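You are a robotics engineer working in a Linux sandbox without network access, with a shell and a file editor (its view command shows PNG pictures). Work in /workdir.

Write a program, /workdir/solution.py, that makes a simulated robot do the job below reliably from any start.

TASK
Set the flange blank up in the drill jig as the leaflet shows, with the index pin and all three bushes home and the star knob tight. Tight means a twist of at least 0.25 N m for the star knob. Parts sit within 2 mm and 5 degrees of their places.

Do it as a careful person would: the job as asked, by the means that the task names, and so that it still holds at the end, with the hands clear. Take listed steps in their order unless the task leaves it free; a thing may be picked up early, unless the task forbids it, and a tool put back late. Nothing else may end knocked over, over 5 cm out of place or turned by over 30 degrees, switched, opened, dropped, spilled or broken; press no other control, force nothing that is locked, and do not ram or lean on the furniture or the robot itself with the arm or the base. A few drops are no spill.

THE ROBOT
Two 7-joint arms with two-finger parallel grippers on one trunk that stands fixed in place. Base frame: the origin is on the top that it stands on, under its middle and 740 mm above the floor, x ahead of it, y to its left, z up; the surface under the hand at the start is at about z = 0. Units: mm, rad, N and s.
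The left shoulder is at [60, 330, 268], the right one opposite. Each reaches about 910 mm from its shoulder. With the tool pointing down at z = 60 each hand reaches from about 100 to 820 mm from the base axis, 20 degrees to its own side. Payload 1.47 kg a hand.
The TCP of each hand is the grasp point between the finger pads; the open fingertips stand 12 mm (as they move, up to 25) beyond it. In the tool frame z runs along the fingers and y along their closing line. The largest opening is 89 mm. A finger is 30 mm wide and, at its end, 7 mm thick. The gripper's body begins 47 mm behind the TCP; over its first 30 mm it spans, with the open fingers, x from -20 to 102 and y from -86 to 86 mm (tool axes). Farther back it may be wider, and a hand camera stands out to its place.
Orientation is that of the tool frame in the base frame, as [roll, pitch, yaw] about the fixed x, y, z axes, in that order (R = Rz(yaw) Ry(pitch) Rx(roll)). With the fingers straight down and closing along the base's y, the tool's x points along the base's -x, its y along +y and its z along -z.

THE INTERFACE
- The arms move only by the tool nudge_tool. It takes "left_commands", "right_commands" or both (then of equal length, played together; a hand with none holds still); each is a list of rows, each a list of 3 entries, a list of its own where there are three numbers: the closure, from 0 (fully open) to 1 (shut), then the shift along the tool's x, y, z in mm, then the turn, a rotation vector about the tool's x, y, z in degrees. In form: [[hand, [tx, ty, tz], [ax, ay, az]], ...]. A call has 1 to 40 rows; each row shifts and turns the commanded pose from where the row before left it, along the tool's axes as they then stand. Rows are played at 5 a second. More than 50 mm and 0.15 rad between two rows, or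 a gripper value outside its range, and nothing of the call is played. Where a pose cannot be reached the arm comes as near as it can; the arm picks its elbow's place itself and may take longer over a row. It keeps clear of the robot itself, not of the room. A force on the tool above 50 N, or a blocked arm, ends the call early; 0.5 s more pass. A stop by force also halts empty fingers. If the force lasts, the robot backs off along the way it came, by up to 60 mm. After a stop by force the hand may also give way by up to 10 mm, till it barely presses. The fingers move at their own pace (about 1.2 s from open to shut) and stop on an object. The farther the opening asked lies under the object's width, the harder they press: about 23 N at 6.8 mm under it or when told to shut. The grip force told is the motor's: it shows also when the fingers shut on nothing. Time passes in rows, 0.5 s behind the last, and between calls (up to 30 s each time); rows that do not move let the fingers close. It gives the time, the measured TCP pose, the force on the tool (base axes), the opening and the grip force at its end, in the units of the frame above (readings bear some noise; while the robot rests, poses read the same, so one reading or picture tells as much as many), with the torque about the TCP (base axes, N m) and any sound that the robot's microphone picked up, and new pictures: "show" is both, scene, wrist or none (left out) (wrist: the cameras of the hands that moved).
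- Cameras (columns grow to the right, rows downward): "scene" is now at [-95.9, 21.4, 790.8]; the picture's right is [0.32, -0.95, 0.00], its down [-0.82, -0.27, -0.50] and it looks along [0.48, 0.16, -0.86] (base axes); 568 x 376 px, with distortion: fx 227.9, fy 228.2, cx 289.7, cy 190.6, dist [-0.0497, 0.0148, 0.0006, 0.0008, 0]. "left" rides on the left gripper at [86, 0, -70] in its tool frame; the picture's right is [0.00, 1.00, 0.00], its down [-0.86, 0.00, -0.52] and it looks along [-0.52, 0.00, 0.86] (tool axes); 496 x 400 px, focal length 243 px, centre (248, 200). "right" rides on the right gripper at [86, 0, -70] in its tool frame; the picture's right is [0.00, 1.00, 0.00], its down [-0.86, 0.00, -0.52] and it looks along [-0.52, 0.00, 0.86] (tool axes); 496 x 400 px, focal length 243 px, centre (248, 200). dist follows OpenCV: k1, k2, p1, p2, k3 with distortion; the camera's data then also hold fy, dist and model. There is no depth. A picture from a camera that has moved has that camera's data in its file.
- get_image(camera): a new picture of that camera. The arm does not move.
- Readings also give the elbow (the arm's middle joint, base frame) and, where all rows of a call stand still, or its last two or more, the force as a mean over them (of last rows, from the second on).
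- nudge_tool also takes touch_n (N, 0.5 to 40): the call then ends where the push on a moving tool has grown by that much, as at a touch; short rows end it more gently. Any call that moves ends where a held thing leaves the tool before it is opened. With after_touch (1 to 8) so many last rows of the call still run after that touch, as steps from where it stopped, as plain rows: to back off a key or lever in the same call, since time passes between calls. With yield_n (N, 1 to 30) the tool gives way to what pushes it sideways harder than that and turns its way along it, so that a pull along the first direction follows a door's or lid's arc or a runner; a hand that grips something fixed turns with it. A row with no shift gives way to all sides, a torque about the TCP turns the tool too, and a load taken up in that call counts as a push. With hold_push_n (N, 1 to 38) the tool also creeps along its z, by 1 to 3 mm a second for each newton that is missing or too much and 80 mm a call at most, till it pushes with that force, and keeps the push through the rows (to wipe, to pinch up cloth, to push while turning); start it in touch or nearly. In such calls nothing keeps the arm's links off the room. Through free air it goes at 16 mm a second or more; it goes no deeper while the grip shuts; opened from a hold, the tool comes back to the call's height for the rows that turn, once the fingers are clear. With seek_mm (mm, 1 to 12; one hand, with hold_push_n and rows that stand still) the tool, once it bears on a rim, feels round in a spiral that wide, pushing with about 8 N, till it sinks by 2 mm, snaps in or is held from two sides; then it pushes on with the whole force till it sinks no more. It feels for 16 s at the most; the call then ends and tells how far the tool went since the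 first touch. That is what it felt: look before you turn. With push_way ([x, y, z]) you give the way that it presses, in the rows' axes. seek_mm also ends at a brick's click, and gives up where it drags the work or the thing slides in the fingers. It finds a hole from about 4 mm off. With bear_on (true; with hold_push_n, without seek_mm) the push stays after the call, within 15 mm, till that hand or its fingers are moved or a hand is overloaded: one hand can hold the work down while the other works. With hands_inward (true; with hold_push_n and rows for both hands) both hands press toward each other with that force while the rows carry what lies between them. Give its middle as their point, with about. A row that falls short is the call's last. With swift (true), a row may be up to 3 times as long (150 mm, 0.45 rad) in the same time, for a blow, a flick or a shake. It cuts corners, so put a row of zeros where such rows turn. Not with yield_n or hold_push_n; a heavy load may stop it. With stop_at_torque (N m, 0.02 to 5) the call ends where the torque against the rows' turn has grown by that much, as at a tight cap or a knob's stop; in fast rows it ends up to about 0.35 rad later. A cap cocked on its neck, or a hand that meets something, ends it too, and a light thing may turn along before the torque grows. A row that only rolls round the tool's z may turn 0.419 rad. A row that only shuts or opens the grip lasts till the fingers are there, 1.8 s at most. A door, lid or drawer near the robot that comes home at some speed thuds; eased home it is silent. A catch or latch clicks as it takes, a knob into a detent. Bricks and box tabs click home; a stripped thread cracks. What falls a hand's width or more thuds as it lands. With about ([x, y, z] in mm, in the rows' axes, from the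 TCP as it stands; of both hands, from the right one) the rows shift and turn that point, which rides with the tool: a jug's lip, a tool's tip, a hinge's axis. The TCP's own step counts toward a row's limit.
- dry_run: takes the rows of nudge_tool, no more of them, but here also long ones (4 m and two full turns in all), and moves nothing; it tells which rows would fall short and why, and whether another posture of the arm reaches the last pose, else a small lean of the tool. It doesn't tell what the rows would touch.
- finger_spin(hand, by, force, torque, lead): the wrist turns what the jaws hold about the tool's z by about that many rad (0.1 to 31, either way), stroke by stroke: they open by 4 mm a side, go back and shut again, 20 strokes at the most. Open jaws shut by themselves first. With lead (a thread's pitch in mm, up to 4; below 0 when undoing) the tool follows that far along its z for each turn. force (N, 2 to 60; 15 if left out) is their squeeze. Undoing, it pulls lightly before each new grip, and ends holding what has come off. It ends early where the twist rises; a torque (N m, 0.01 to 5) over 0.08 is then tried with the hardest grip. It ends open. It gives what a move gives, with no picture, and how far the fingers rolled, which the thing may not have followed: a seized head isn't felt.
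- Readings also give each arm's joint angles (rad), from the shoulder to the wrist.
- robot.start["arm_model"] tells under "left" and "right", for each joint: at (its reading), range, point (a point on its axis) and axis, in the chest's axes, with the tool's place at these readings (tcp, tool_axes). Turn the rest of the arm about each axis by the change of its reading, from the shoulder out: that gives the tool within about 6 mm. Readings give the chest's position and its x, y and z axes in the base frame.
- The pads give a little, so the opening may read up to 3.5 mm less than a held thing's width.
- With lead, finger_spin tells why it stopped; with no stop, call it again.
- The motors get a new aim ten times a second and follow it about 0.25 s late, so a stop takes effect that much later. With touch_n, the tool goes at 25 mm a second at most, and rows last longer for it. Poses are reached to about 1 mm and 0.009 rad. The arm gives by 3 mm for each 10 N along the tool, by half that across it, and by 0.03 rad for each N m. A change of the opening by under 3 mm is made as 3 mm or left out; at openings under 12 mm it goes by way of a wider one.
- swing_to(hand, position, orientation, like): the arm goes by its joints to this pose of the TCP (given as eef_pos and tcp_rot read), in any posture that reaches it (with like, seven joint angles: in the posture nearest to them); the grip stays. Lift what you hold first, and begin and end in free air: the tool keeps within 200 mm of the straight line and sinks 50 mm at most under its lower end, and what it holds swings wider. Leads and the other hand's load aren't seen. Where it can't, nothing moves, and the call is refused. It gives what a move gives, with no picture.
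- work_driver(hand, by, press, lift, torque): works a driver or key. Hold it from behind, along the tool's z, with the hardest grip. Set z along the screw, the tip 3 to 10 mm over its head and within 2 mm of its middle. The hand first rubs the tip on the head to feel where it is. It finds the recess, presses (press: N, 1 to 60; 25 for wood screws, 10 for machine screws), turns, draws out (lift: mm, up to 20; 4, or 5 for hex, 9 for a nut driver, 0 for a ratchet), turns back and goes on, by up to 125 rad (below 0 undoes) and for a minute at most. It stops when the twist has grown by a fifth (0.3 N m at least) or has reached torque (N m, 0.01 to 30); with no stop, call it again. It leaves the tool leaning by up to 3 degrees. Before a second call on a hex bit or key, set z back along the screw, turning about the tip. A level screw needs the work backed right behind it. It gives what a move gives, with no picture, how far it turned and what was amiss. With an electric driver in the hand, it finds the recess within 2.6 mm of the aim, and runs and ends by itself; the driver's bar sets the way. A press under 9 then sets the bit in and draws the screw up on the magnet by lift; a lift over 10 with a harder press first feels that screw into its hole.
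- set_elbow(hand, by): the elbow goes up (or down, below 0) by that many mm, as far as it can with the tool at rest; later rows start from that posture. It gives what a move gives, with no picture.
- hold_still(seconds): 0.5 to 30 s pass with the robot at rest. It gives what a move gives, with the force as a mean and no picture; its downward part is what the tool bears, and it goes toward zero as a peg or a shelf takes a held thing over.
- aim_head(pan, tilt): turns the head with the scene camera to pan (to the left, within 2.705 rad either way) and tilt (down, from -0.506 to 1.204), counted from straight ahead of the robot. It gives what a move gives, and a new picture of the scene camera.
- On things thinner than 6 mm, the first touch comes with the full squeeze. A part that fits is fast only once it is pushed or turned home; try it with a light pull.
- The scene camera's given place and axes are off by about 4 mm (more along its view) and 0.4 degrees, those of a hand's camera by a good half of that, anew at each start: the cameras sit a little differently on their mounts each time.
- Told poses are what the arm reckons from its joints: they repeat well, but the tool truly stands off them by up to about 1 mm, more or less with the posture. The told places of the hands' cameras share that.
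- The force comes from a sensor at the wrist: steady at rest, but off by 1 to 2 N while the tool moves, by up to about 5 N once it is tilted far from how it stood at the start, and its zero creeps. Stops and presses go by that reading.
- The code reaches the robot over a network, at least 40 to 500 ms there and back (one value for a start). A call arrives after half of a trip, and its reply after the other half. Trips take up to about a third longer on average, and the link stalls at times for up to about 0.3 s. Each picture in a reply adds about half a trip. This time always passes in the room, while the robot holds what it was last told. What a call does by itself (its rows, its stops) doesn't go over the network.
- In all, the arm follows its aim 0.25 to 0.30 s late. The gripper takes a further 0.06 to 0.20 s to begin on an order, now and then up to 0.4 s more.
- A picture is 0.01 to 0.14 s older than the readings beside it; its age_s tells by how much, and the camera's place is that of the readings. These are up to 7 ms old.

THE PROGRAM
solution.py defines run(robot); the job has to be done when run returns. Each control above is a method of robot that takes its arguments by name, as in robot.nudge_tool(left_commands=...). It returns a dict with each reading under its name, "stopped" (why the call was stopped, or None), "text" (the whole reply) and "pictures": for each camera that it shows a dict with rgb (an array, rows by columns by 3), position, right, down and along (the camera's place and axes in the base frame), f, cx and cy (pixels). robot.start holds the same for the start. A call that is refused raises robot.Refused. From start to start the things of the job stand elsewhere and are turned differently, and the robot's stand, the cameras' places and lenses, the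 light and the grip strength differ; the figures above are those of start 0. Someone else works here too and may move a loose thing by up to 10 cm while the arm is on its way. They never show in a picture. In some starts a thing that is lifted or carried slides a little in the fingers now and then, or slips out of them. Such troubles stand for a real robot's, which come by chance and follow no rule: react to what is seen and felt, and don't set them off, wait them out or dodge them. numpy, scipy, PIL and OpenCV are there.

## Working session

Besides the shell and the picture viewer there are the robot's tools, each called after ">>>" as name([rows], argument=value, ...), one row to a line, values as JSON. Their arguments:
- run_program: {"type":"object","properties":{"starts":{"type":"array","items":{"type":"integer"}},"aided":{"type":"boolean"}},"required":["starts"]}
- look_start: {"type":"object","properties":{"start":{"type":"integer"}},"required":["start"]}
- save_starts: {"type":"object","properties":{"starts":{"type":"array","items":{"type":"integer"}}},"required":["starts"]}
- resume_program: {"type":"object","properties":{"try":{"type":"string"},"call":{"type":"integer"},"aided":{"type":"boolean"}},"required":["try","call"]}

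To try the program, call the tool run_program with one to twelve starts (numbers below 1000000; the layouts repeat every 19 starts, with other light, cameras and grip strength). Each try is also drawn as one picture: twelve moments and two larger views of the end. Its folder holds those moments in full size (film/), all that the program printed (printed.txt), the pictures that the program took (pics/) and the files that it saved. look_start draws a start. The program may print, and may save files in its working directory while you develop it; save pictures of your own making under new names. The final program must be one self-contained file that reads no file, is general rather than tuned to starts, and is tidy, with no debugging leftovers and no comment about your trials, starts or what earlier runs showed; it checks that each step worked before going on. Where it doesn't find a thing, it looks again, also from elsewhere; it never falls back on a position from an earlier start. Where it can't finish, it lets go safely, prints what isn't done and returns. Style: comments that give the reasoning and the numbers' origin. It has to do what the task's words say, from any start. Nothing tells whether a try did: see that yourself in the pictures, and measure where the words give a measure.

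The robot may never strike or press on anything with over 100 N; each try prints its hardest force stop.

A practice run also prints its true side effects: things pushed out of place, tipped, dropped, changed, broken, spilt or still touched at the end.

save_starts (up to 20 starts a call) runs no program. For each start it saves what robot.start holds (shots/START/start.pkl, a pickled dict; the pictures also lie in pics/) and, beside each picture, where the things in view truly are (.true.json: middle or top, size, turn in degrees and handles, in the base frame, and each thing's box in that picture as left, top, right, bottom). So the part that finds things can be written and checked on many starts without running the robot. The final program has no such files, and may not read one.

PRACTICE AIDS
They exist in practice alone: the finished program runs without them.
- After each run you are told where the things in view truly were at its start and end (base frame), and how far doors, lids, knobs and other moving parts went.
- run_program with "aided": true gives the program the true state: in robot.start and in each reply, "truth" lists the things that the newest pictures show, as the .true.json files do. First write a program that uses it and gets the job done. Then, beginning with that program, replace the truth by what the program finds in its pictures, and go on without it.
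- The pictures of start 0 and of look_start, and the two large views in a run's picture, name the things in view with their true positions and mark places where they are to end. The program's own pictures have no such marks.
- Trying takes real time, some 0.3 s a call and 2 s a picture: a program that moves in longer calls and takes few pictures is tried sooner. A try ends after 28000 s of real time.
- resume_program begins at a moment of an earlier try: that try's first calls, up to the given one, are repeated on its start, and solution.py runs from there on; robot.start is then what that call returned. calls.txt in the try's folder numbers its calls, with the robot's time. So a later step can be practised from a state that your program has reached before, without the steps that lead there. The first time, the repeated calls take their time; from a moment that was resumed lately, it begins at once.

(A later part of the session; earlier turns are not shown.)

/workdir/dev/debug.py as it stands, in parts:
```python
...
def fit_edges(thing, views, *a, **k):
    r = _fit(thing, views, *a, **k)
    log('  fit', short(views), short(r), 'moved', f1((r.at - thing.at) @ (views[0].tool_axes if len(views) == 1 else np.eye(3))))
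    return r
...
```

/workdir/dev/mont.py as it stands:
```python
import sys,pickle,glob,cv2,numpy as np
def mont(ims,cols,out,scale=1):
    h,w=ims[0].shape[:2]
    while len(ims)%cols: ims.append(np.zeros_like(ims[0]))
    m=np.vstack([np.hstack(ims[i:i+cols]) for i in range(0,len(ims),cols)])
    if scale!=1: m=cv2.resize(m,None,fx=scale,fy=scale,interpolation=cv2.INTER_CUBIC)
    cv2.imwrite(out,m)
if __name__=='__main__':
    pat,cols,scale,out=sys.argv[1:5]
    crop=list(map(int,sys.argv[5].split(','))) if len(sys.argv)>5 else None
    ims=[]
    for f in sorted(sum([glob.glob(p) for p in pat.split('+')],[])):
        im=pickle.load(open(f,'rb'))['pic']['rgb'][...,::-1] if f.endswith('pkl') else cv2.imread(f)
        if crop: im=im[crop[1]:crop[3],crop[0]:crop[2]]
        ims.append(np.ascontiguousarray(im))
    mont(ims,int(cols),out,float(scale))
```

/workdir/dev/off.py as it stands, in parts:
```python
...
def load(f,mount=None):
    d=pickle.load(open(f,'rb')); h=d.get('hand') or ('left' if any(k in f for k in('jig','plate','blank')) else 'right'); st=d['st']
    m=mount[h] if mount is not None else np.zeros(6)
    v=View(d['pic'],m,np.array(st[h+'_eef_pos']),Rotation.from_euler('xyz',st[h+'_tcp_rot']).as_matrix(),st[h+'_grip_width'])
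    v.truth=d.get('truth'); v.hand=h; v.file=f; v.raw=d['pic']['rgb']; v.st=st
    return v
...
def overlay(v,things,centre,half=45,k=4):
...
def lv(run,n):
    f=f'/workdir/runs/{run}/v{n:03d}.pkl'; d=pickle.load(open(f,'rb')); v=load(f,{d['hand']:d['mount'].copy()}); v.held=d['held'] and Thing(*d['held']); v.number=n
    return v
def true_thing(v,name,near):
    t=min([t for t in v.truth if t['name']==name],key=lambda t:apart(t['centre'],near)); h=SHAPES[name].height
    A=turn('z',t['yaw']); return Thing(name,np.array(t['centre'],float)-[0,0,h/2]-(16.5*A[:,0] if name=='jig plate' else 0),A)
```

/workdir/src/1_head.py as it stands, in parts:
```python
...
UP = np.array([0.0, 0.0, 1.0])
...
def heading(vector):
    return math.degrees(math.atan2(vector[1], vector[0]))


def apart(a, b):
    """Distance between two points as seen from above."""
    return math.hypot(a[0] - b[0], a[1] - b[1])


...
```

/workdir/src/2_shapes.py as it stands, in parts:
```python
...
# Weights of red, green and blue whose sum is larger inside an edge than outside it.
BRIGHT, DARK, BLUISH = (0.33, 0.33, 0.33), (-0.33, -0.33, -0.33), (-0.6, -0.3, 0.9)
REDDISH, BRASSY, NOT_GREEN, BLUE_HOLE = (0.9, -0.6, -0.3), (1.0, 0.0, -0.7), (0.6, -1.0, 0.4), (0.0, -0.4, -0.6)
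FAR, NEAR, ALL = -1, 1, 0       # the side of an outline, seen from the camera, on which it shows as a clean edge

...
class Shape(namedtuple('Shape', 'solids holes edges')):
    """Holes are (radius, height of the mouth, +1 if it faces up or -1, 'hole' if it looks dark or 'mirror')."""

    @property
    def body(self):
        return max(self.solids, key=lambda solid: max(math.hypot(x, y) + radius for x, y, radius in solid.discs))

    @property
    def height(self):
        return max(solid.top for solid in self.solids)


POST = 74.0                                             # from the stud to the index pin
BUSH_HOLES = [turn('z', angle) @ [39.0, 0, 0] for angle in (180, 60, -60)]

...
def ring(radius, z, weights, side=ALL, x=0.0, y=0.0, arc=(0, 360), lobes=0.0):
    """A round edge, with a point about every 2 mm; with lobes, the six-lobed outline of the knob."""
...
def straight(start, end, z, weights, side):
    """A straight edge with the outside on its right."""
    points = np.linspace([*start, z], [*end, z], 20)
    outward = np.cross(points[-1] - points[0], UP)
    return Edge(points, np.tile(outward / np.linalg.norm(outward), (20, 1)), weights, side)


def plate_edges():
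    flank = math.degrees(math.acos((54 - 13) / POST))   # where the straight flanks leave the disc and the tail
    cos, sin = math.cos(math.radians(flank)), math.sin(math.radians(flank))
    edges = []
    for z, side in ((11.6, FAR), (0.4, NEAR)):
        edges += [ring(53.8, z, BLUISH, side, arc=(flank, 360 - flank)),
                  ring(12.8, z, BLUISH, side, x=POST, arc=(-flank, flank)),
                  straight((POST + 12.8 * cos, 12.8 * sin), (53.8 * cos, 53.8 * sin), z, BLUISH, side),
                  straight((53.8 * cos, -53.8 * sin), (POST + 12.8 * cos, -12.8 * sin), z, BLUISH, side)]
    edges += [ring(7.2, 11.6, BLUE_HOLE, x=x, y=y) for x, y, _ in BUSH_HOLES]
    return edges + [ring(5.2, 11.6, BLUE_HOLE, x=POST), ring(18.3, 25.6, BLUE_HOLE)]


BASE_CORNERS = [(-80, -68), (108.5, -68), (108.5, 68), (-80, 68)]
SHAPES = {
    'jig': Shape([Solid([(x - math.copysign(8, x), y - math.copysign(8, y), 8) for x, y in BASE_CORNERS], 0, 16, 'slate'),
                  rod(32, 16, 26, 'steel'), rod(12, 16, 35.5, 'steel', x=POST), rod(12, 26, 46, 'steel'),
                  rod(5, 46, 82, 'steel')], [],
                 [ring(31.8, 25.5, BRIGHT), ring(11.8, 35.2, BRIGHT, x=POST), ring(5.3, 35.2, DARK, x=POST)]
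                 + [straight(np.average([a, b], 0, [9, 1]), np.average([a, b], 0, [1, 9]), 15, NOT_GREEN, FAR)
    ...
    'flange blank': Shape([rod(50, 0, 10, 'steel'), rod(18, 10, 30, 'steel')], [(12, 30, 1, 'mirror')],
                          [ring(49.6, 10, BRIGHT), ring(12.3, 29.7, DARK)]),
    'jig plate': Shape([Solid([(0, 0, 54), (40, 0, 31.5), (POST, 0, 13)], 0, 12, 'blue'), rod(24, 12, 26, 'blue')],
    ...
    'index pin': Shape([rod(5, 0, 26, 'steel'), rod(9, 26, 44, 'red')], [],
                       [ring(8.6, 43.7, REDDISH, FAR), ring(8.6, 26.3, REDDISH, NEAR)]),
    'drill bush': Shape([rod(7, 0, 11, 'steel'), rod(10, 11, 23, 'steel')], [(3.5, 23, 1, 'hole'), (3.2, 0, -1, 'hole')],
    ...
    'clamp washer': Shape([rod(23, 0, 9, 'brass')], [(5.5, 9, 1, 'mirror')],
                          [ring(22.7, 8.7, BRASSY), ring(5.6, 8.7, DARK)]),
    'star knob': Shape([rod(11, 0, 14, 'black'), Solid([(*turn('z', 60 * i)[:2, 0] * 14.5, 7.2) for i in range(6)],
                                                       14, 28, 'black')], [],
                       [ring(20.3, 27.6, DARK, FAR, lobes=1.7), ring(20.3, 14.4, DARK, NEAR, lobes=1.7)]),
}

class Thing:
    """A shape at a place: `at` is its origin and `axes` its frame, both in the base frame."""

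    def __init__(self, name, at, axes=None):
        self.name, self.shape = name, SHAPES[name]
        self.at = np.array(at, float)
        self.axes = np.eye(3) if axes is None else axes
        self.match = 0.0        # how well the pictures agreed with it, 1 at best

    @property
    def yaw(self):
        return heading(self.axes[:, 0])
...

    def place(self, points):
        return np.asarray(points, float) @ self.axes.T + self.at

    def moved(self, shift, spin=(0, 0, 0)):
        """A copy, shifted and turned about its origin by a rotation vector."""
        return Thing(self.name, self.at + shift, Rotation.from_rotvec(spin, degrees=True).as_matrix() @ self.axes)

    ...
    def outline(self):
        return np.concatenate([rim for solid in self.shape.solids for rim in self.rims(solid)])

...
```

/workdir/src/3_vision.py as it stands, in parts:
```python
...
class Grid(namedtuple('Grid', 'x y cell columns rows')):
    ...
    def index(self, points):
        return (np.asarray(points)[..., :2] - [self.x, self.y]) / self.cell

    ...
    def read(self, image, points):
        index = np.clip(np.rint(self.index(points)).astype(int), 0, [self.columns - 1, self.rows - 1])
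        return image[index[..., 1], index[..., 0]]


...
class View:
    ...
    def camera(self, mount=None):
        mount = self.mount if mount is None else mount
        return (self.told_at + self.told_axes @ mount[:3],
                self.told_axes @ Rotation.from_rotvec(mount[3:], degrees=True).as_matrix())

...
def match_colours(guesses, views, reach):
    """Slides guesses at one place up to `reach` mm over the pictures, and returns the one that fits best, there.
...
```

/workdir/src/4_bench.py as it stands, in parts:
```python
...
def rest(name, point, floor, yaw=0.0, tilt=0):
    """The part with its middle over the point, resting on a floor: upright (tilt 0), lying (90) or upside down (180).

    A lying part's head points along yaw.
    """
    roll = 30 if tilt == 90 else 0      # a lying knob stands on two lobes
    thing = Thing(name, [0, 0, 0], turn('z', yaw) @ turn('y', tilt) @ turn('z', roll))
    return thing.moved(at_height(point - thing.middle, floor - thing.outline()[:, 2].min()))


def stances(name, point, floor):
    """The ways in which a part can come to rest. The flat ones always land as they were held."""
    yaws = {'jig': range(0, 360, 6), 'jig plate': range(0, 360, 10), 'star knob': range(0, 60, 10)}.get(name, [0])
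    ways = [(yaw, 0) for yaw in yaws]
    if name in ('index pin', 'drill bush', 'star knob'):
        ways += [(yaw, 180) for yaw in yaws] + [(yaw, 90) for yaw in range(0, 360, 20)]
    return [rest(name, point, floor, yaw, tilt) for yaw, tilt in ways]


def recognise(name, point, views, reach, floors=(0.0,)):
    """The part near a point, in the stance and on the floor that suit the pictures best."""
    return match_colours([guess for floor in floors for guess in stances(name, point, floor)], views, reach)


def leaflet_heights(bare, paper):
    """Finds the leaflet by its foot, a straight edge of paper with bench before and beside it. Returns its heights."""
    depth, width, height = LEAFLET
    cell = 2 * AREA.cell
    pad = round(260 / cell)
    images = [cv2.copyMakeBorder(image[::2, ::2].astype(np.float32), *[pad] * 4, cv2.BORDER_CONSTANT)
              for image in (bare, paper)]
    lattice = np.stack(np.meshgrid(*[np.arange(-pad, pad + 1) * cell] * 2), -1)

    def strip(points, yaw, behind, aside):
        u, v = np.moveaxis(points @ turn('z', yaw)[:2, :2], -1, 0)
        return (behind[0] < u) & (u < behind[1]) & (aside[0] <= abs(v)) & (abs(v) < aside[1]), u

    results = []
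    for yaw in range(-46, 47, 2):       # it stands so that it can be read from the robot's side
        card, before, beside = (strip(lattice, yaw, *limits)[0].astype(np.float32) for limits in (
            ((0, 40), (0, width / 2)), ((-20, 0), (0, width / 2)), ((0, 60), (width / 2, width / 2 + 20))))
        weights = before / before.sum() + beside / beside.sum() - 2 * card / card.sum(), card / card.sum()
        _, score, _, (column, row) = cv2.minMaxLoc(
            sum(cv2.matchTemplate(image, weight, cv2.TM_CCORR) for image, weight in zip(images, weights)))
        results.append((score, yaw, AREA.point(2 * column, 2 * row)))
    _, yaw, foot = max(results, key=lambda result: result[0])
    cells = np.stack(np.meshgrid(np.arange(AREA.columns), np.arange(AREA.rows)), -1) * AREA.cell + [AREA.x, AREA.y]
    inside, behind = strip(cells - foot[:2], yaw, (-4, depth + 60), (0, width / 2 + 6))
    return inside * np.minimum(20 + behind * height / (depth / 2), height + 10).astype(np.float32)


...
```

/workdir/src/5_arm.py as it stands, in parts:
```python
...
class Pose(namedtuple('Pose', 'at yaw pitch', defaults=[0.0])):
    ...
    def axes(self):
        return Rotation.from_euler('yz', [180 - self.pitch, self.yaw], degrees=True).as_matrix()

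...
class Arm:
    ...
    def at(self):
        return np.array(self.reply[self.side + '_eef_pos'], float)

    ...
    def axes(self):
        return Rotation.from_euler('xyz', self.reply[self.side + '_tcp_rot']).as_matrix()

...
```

```bash
cd /workdir && python3 - <<'E'
import re
p='src/2_shapes.py'; s=open(p).read()
old=s[s.index("def plate_edges():"):s.index("BASE_CORNERS = [")]
new='''def plate_edges():
    flank = math.degrees(math.acos((54 - 13) / POST))   # where the straight flanks leave the disc and the tail
    cos, sin = math.cos(math.radians(flank)), math.sin(math.radians(flank))
    return [ring(53.8, 11.6, BLUISH, FAR, arc=(flank, 360 - flank)),
            ring(12.8, 11.6, BLUISH, FAR, x=POST, arc=(-flank, flank)),
            straight((POST + 12.8 * cos, 12.8 * sin), (53.8 * cos, 53.8 * sin), 11.6, BLUISH, FAR),
            straight((53.8 * cos, -53.8 * sin), (POST + 12.8 * cos, -12.8 * sin), 11.6, BLUISH, FAR),
            *[ring(7.7, 11.8, BLUE_HOLE, x=x, y=y) for x, y, _ in BUSH_HOLES],
            ring(5.7, 11.8, BLUE_HOLE, x=POST), ring(18.8, 25.8, BLUE_HOLE)]


'''
s=s.replace(old,new)
s=s.replace("ring(12.3, 29.7, DARK)","ring(12.0, 29.7, DARK)").replace("ring(8.6, 43.7, REDDISH, FAR), ring(8.6, 26.3, REDDISH, NEAR)","ring(8.4, 43.7, REDDISH, FAR), ring(8.4, 26.3, REDDISH, NEAR)")
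s=s.replace("ring(5.6, 8.7, DARK)","ring(5.4, 8.7, DARK)").replace("ring(20.3, 27.6, DARK, FAR, lobes=1.7), ring(20.3, 14.4, DARK, NEAR, lobes=1.7)","ring(19.2, 27.6, DARK, FAR, lobes=1.9), ring(20.1, 14.4, DARK, NEAR, lobes=1.7)")
open(p,'w').write(s)
E
python3 dev/t_edge.py 013_start41 2>&1 | tail -30; python3 - <<'E'
import pickle,glob
seen=set()
for f in sorted(glob.glob('/workdir/runs/010_start0/*.pkl')):
    d=pickle.load(open(f,'rb'))
    for t in (d.get('truth') or []) if isinstance(d,dict) else []:
        k=(t['name'],tuple(t['centre']),t['tilt'])
        if t['tilt']>5 and k not in seen: seen.add(k); print(f[-20:],k,t['yaw'],t.get('size'))
E
```

```text
low 013_start41 105 drill bush 0.00
clamp washer far  1 match 1.00 min 1.00 out mm [ 0.03 -0.19]
clamp washer hand  1 match 0.78 min 0.78 out mm [0.02 0.07]
clamp washer near  1 match 0.97 min 0.97 out mm [ 0.11 -0.13]
clamp washer near jig 1 match 0.76 min 0.76 out mm [0.09 0.63]
drill bush far  6 match 1.00 min 1.00 out mm [-0.11]
drill bush far jig 13 match 1.00 min 1.00 out mm [0.01]
drill bush hand  10 match 0.81 min 0.61 out mm [-0.1]
drill bush near  5 match 1.00 min 1.00 out mm [-0.03]
drill bush near jig 11 match 0.98 min 0.90 out mm [0.04]
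flange blank far  1 match 1.00 min 1.00 out mm [ 0.12 -0.16]
flange blank hand  1 match 0.88 min 0.88 out mm [-0.01  0.12]
flange blank near  1 match 1.00 min 1.00 out mm [-0.04 -0.05]
flange blank near jig 1 match 0.92 min 0.92 out mm [0.07 0.1 ]
index pin far  1 match 1.00 min 1.00 out mm [0.12 0.07]
index pin far jig 9 match 1.00 min 1.00 out mm [0.07 0.04]
index pin hand  2 match 0.81 min 0.61 out mm [-0.6  -0.32]
index pin near  1 match 1.00 min 1.00 out mm [-0.12 -0.09]
index pin near jig 4 match 0.98 min 0.96 out mm [-0.09 -0.12]
jig plate far  1 match 0.67 min 0.67 out mm [-0.09 -0.6  -0.03   nan -0.48 -0.72 -0.5  -0.61 -0.93]
jig plate far jig 15 match 0.63 min 0.51 out mm [-0.02  0.02  0.06 -0.01 -0.08  0.22  0.2   0.98 -0.52]
jig plate hand  1 match 0.56 min 0.56 out mm [ 0.22 -0.02  0.2    nan   nan   nan -0.08  0.12 -0.15]
jig plate near  1 match 0.52 min 0.52 out mm [-0.1  -0.32  0.01   nan -0.15 -0.29 -0.51 -0.13 -0.31]
jig plate near jig 13 match 0.54 min 0.45 out mm [-0.02 -0.11  0.01 -0.04 -0.37 -0.3   0.37 -0.26 -0.52]
star knob far  14 match 0.80 min 0.69 out mm [0.26 0.05]
star knob near  4 match 0.70 min 0.61 out mm [ 0.03 -0.1 ]
rt0/shot_001_odd.pkl ('drill bush', (495.0, -13.0, 10.0), 90) 91.0 [20.0, 20.0, 23.0]
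t0/shot_008_find.pkl ('index pin', (275.0, -122.0, 9.0), 90) 91.0 [18.0, 18.0, 44.0]
t0/shot_016_find.pkl ('index pin', (276.0, -115.0, 9.0), 90) 91.0 [18.0, 18.0, 44.0]
t0/shot_016_find.pkl ('star knob', (228.0, -218.0, 20.0), 90) 66.0 [44.0, 40.0, 28.0]
```

```bash
cd /workdir && grep -E 'look|check_grip|check_seat' runs/013_start41/log.txt | awk '$1>110 && $1<260' | cut -c1-110 | head -30
```

```text
 123.1  . look v23 L P([391.3 49.1 150.6] y20 p0)
 123.1  = check_grip  <plate [0.8 -1.8 37.0] y-66.3 t179.8 m0.00> pitch 0.2 tcp [391.3 49.1 150.6] TRUE [389 3
 133.2  . look v24 L P([390.7 50.4 113.4] y20 p0)
 133.2 = check_seat  TRUE [389 34 49] y-93.0 t0 
 140.4  . look v25 L P([415.9 -86.0 149.3] y105 p0)
 142.8  . look v26 L P([415.6 -83.9 85.9] y105 p-0)
 150.4  . look v27 L P([386.2 -25.3 149.8] y105 p0)
 150.4  = check_grip  <pin [-1.6 -0.2 54.8] y-77.8 t178.9 m0.00> pitch 1.0 tcp [386.2 -25.3 149.8] TRUE [386 -
 165.0  . look v28 L P([388.5 -23.7 119.9] y105 p-2)
 165.0  !! check_seat the index pin is not home
 170.2  . look v29 L P([390.0 -25.5 150.0] y105 p0)
 172.8  . look v30 L P([388.0 -12.7 150.2] y105 p0)
 175.6  . look v31 L P([387.1 -15.2 86.0] y105 p-0)
 178.8  . look v32 L P([391.2 -25.3 149.4] y105 p0)
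 181.6  . look v33 L P([386.6 -12.4 150.0] y105 p-0)
 184.4  . look v34 L P([387.3 -15.7 86.7] y105 p0)
 187.4  . look v35 L P([390.3 -25.0 149.8] y105 p0)
 190.5  . look v36 L P([387.0 -12.4 150.2] y105 p0)
 193.2  . look v37 L P([387.9 -15.0 86.0] y105 p-0)
 196.0  . look v38 L P([390.3 -25.0 149.8] y105 p-0)
 198.7  . look v39 L P([387.4 -12.9 106.2] y105 p0)
 205.9  . look v40 L P([387.1 -25.3 149.5] y105 p0)
 205.9  = check_grip  <pin [-1.5 0.2 55.5] y-78.9 t178.6 m0.00> pitch 1.4 tcp [387.1 -25.3 149.5] TRUE [387 -2
 220.4  . look v41 L P([389.4 -24.3 118.3] y105 p-1)
 220.4 = check_seat  TRUE [390 -24 44] y-177.0 t0 
 227.1  . look v42 L P([478.5 42.9 150.5] y-180 p-0)
 229.3  . look v43 L P([482.5 42.9 64.8] y180 p0)
 236.4  . look v44 L P([283.6 -110.9 149.9] y150 p-0)
 238.6  . look v45 L P([288.2 -111.5 65.1] y150 p0)
 247.5  . look v46 L P([389.4 84.8 150.6] y90 p0)
```

```bash
cd /workdir && cat > dev/t_plate.py <<'E'
exec(open('/workdir/dev/off.py').read())
ims=[]
for n in map(int,sys.argv[2:]):
    v=lv(sys.argv[1],n); g=true_thing(v,'jig plate',v.tool_at); 
    if g.at[2]<85: g.at[2]=min([0,36],key=lambda z:abs(z-g.at[2]))
    oth=[true_thing(v,u['name'],u['centre']) for u in v.truth if u['name'] in SHAPES and u['tilt']<2 and u['name'] not in('jig plate','flange blank')]
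    e=fit_edges(g,[v],np.eye(3)[:2],[UP],oth,(6,3,1.5)); print(n,e.at,e.yaw,e.match)
    ims.append(overlay(v,[(e,'edges')],e.place([10,0,12]),half=110,k=3))
cv2.imwrite('/workdir/pics/a.png',np.hstack(ims))
E
python3 dev/t_plate.py 013_start41 27 46
```

```text
27 [390.42  48.12  36.  ] -92.96219166540021 0.759493670886076
46 [391.04  48.3   36.  ] -89.42013070071354 0.7063492063492064
```

View /workdir/pics/a.png

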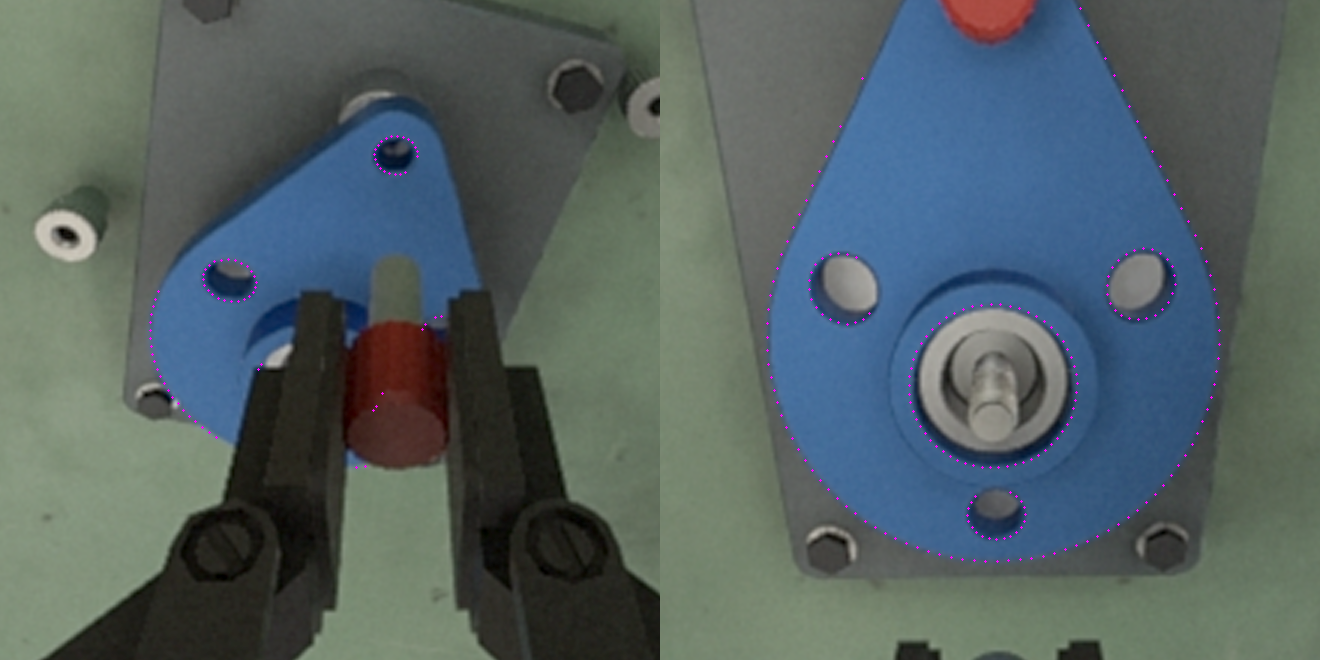

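```bash
cd /workdir && python3 - <<'E'
p='src/2_shapes.py'; s=open(p).read()
old=s[s.index("    return [ring(53.8, 11.6, BLUISH, FAR"):s.index("BASE_CORNERS = [")]
new='''    outline = [ring(53.8, 11.6, BLUISH, FAR, arc=(flank, 360 - flank)),
               ring(12.8, 11.6, BLUISH, FAR, x=POST, arc=(-flank, flank)),
               straight((POST + 12.8 * cos, 12.8 * sin), (53.8 * cos, 53.8 * sin), 11.6, BLUISH, FAR),
               straight((53.8 * cos, -53.8 * sin), (POST + 12.8 * cos, -12.8 * sin), 11.6, BLUISH, FAR)]
    # A hole shows its dark wall on the far side, and what lies under the plate on the near side.
    holes = [(7.3, 11.8, x, y) for x, y, _ in BUSH_HOLES] + [(5.3, 11.8, POST, 0), (18.3, 25.8, 0, 0)]
    return outline + [ring(radius, z, weights, side, x, y) for radius, z, x, y in holes
                      for weights, side in ((DARK_BLUE, FAR), (NOT_BLUE, NEAR))]


'''
s=s.replace(old,new)
s=s.replace('''BRIGHT, DARK, BLUISH = (0.33, 0.33, 0.33), (-0.33, -0.33, -0.33), (-0.6, -0.3, 0.9)
REDDISH, BRASSY, NOT_GREEN, BLUE_HOLE = (0.9, -0.6, -0.3), (1.0, 0.0, -0.7), (0.6, -1.0, 0.4), (0.0, -0.4, -0.6)
''','''BRIGHT, DARK = (0.33, 0.33, 0.33), (-0.33, -0.33, -0.33)
BLUISH, NOT_BLUE, DARK_BLUE = (-0.6, -0.3, 0.9), (0.6, 0.3, -0.9), (0.0, -0.4, -0.6)
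REDDISH, BRASSY, NOT_GREEN = (0.9, -0.6, -0.3), (1.0, 0.0, -0.7), (0.6, -1.0, 0.4)
''')
open(p,'w').write(s)
E
python3 dev/t_edge.py 013_start41 2>&1 | grep plate; python3 dev/t_plate.py 013_start41 27 46 24 41
```

```text
jig plate far  1 match 0.90 min 0.90 out mm [-0.15 -0.58 -0.08   nan -0.56 -0.27 -0.57 -0.4  -0.08 -0.54 -0.59 -0.27 -0.4  -0.78]
jig plate far jig 15 match 0.74 min 0.63 out mm [-0.01 -0.02  0.06 -0.01 -0.04  0.01  0.07  0.23  0.31  0.22  0.17   nan -0.14 -0.23]
jig plate hand  1 match 0.78 min 0.78 out mm [-0.03 -0.4   0.08   nan   nan   nan   nan   nan -0.49  0.19 -0.17 -0.08 -0.17 -0.04]
jig plate near  1 match 0.54 min 0.54 out mm [-0.14 -0.64 -0.02   nan -0.55 -0.25 -0.72 -0.25  0.06 -0.81 -0.36 -0.08 -0.17 -0.85]
jig plate near jig 13 match 0.70 min 0.56 out mm [-0.02 -0.25  0.02 -0.03 -0.3   0.01 -0.39  0.06 -0.11  0.3  -0.07 -0.08 -0.19 -0.17]
27 [390.47  47.8   36.  ] -92.57191611904176 0.8974358974358975
46 [391.04  48.46  36.  ] -89.5690172788486 0.7888446215139442
24 [390.39  48.21  36.  ] -93.2098427873677 0.7796610169491526
41 [390.25  47.87  36.  ] -89.5518530379861 0.7521367521367521
```

```bash
cd /workdir && python3 - <<'E'
p='src/2_shapes.py'; s=open(p).read()
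s=s.replace("[(7.3, 11.8, x, y) for x, y, _ in BUSH_HOLES] + [(5.3, 11.8, POST, 0), (18.3, 25.8, 0, 0)]","[(7.2, 11.8, x, y) for x, y, _ in BUSH_HOLES] + [(5.2, 11.8, POST, 0), (18.1, 25.8, 0, 0)]")
s=s.replace('''    def place(self, points):
''','''    @property
    def floor(self):
        return self.outline()[:, 2].min()

    @property
    def spins(self):
        """The axes about which a turn would show."""
        return [self.axes[:, 2]] if self.name in YAWS else []

    def place(self, points):
''')
s=s.replace('''

class Thing:
''','''
# The yaws to be told apart in the things that are not round.
YAWS = {'jig': range(0, 360, 6), 'jig plate': range(0, 360, 10), 'star knob': range(0, 60, 10)}


class Thing:
''')
s=s.replace('''}
\n# The yaws''','''}
# The yaws''')
open(p,'w').write(s)

p='src/4_bench.py'; s=open(p).read()
old=s[s.index("def stances(name"):s.index("def leaflet_heights")]
new='''def recognise(name, point, views, reach, floor=0.0):
    """The part near a point, in the stance that suits the pictures best. The flat parts always land as they were held."""
    yaws = YAWS.get(name, [0])
    stances = [(yaw, 0) for yaw in yaws]
    if name in ('index pin', 'drill bush', 'star knob'):
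        stances += [(yaw, 180) for yaw in yaws] + [(yaw, 90) for yaw in range(0, 360, 20)]
    part = match_colours([rest(name, point, floor, *stance) for stance in stances], views, reach)
    if 45 < part.tilt < 135:
        way = heading(part.axes[:, 2])
        part = match_colours([rest(name, part.middle, floor, way + yaw, 90) for yaw in range(-12, 13, 4)], views, 3)
    return part


def triangulate(part, views):
    """Measures an upright part by its edges in two views. Returns None if no upright part fits them."""
    guess = match_colours([rest(part.name, part.middle, part.floor, yaw) for yaw in YAWS.get(part.name, [0])], views[:1], 12)
    ray = views[0].camera()[0] - guess.place(guess.shape.body.top * UP)
    # It may stand on another part or on the bush block, so it is also tried higher up on the first view's ray.
    fits = [fit_edges(guess.moved(ray * rise / ray[2]), views, np.eye(3), guess.spins)
            for rise in {0, 10, 20, -round(part.floor)}]
    best = max(fits, key=lambda fit: fit.match)
    if abs(best.at[2]) < 3:     # the bench's height is known better than the pictures tell it
        best = fit_edges(best.moved(-best.at[2] * UP), views, np.eye(3)[:2], best.spins)
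    return best if best.match > 0.5 and best.at[2] > -3 else None


'''
s=s.replace(old,new)
s=s.replace("floor - thing.outline()[:, 2].min()","floor - thing.floor")
open(p,'w').write(s)
E
cat > dev/t_tri.py <<'E'
exec(open('/workdir/dev/off.py').read())
import re
for run in sys.argv[1:]:
    vs=[lv(run,int(f[-7:-4])) for f in sorted(glob.glob(f'/workdir/runs/{run}/v*.pkl'))]
    for a,b in zip(vs,vs[1:]):
        if a.held or b.held or not a.mount.any() or apart(a.tool_at,b.tool_at)>15 or a.tool_at[2]<b.tool_at[2]+30 or not b.truth: continue
        t=min([t for t in b.truth if t['name'] in SHAPES],key=lambda t:apart(t['centre'],b.tool_at))
        if apart(t['centre'],b.tool_at)>25: continue
        t0=time.process_time()
        s=recognise(t['name'],np.array(t['centre'])+[3,-2,0],[a],40); r=triangulate(s,[a,b]); c=recognise(t['name'],s.middle,[a,b],8)
        print(a.number,t['name'],t['centre'],t['tilt'],t['yaw'],'| 1:',s.middle,round(s.tilt),'%.2f'%s.match,'| tri:',r and (r.middle,round(r.yaw,1),round(r.match,2)),'| col',c.middle,round(c.tilt),round(heading(c.axes[:,2])),'%.1fs'%(time.process_time()-t0))
E
python3 dev/t_tri.py 013_start41 | cut -c1-220
```

```text
13 flange blank [244.0, 172.0, 15.0] 0 121.0 | 1: [245.26 171.74  15.  ] 0 0.96 | tri: (array([244.67, 171.86,  15.  ]), 0.0, np.float64(1.0)) | col [245.26 171.74  15.  ] 0 0 0.2s
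21 jig plate [392.0, 365.0, 13.0] 0 111.0 | 1: [397.93 348.34  13.  ] 0 0.85 | tri: (array([398.86, 348.73,  13.  ]), 111.2, np.float64(0.82)) | col [397.93 348.34  13.  ] 0 0 0.4s
25 index pin [414.0, -83.0, 22.0] 0 -179.0 | 1: [414.62 -84.21  22.  ] 0 0.81 | tri: (array([414.94, -85.04,  22.  ]), 0.0, np.float64(0.94)) | col [414.62 -84.21  22.  ] 0 0 0.4s
30 index pin [390.0, -24.0, 44.0] 0 -177.0 | 1: [387.45 -14.12  22.  ] 0 0.90 | tri: (array([390.66, -25.36,  43.43]), 0.0, np.float64(1.0)) | col [387.45 -13.32  22.  ] 0 0 0.3s
33 index pin [390.0, -24.0, 44.0] 0 -177.0 | 1: [387.45 -14.12  22.  ] 0 0.89 | tri: (array([390.38, -25.36,  43.18]), 0.0, np.float64(1.0)) | col [387.45 -14.12  22.  ] 0 0 0.3s
36 index pin [390.0, -24.0, 44.0] 0 -177.0 | 1: [387.45 -14.12  22.  ] 0 0.90 | tri: (array([390.45, -24.92,  42.64]), 0.0, np.float64(1.0)) | col [387.45 -13.32  22.  ] 0 0 0.3s
38 index pin [390.0, -24.0, 44.0] 0 -177.0 | 1: [386.66 -12.53  22.  ] 0 0.90 | tri: (array([390.5 , -25.53,  43.65]), 0.0, np.float64(0.98)) | col [387.45 -13.32  22.  ] 0 0 0.3s
44 drill bush [285.0, -109.0, 12.0] 0 124.0 | 1: [ 285.9 -111.    11.5] 0 0.60 | tri: (array([ 286.  , -110.87,   11.5 ]), 0.0, np.float64(1.0)) | col [ 286.6 -111.    11.5] 0 0 0.2s
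48 drill bush [311.0, -47.0, 12.0] 0 -56.0 | 1: [311.2 -48.3  11.5] 0 0.73 | tri: (array([311.2 , -48.36,  11.5 ]), 0.0, np.float64(0.97)) | col [310.5 -48.3  11.5] 0 0 0.2s
50 drill bush [398.0, 202.0, 12.0] 0 90.0 | 1: [398.9 200.7  11.5] 0 0.75 | tri: (array([398.88, 200.47,  11.5 ]), 0.0, np.float64(0.98)) | col [398.9 200.   11.5] 0 0 0.2s
62 drill bush [493.0, -46.0, 12.0] 0 141.0 | 1: [493.9 -45.2  11.5] 0 0.75 | tri: (array([493.57, -45.49,  11.5 ]), 0.0, np.float64(1.0)) | col [493.2 -45.2  11.5] 0 0 0.2s
66 drill bush [424.0, 31.0, 48.0] 0 112.0 | 1: [441.7  20.6  11.5] 0 0.71 | tri: (array([424.42,  30.87,  47.31]), 0.0, np.float64(0.98)) | col [443.8  19.9  11.5] 0 0 0.2s
71 drill bush [424.0, 30.0, 48.0] 0 111.0 | 1: [439.6  21.7  11.5] 0 0.71 | tri: (array([424.55,  30.03,  47.36]), 0.0, np.float64(1.0)) | col [438.2  22.4  11.5] 0 0 0.2s
75 drill bush [424.0, 31.0, 48.0] 0 114.0 | 1: [441.   20.6  11.5] 0 0.70 | tri: (array([423.66,  31.07,  47.9 ]), 0.0, np.float64(1.0)) | col [443.1  19.9  11.5] 0 0 0.2s
79 drill bush [424.0, 31.0, 48.0] 0 113.0 | 1: [441.7  20.6  11.5] 0 0.73 | tri: (array([424.53,  30.91,  47.12]), 0.0, np.float64(1.0)) | col [443.8  19.2  11.5] 0 0 0.2s
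83 drill bush [177.0, -6.0, 10.0] 90 97.0 | 1: [177.9  -5.9  10. ] 90 0.42 | tri: None | col [177.2  -5.9  10. ] 90 180 0.3s
85 drill bush [240.0, 0.0, 10.0] 90 16.0 | 1: [240.2   0.8  10. ] 90 0.53 | tri: None | col [240.2   0.8  10. ] 90 108 0.3s
95 drill bush [239.0, 4.0, 12.0] 0 98.0 | 1: [239.2   4.8  11.5] 0 0.75 | tri: (array([239.68,   4.93,  11.5 ]), 0.0, np.float64(1.0)) | col [239.2   4.8  11.5] 0 0 0.2s
99 drill bush [356.0, 31.0, 48.0] 0 -78.0 | 1: [339.4  21.3  11.5] 0 0.75 | tri: (array([357.1 ,  31.33,  48.79]), 0.0, np.float64(0.98)) | col [337.3  19.9  11.5] 0 0 0.2s
103 clamp washer [260.0, -168.0, 5.0] 0 -107.0 | 1: [ 260.66 -167.66    4.5 ] 0 0.71 | tri: (array([ 260.26, -166.95,    4.5 ]), 0.0, np.float64(0.97)) | col [ 260.66 -166.88    4.5 ] 0 0 0.1s
107 star knob [561.0, -253.0, 14.0] 0 21.0 | 1: [ 556.25 -249.84   14.  ] 180 0.94 | tri: (array([ 560.39, -252.59,   14.  ]), 21.2, np.float64(0.8)) | col [ 554.53 -248.11   14.  ] 180 20 0.4s
109 star knob [561.0, -253.0, 14.0] 0 21.0 | 1: [ 562.28 -252.42   14.  ] 180 0.87 | tri: (array([ 561.1 , -252.42,   14.  ]), 20.6, np.float64(0.73)) | col [ 562.28 -252.42   14.  ] 180 20 0.4s
111 star knob [561.0, -252.0, 14.0] 0 20.0 | 1: [ 561.42 -250.56   14.  ] 180 0.87 | tri: (array([ 561.03, -251.02,   14.  ]), 20.8, np.float64(0.79)) | col [ 562.28 -250.56   14.  ] 180 20 0.4s
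113 star knob [561.0, -251.0, 14.0] 0 20.0 | 1: [ 562.28 -250.42   14.  ] 180 0.88 | tri: (array([ 561.08, -250.27,   14.  ]), 20.1, np.float64(0.76)) | col [ 562.28 -250.42   14.  ] 180 20 0.4s
115 star knob [561.0, -250.0, 14.0] 0 19.0 | 1: [ 562.28 -249.42   14.  ] 180 0.88 | tri: (array([ 561.14, -249.84,   14.  ]), 19.8, np.float64(0.76)) | col [ 562.28 -249.42   14.  ] 180 20 0.4s
117 star knob [561.0, -250.0, 14.0] 0 19.0 | 1: [ 562.28 -249.42   14.  ] 180 0.88 | tri: (array([ 561.24, -249.96,   14.  ]), 19.3, np.float64(0.77)) | col [ 562.28 -249.42   14.  ] 180 20 0.4s
119 star knob [562.0, -242.0, 14.0] 0 11.0 | 1: [ 563.28 -241.42   14.  ] 180 0.88 | tri: (array([ 562.51, -241.68,   14.  ]), 11.6, np.float64(0.78)) | col [ 564.14 -241.42   14.  ] 180 10 0.4s
121 star knob [562.0, -242.0, 14.0] 0 11.0 | 1: [ 563.28 -240.56   14.  ] 180 0.88 | tri: (array([ 562.56, -241.13,   14.  ]), 11.3, np.float64(0.81)) | col [ 564.14 -240.56   14.  ] 180 10 0.4s
123 star knob [562.0, -240.0, 14.0] 0 10.0 | 1: [ 563.28 -239.42   14.  ] 180 0.88 | tri: (array([ 562.64, -239.89,   14.  ]), 10.8, np.float64(0.83)) | col [ 564.14 -239.42   14.  ] 180 10 0.4s
```

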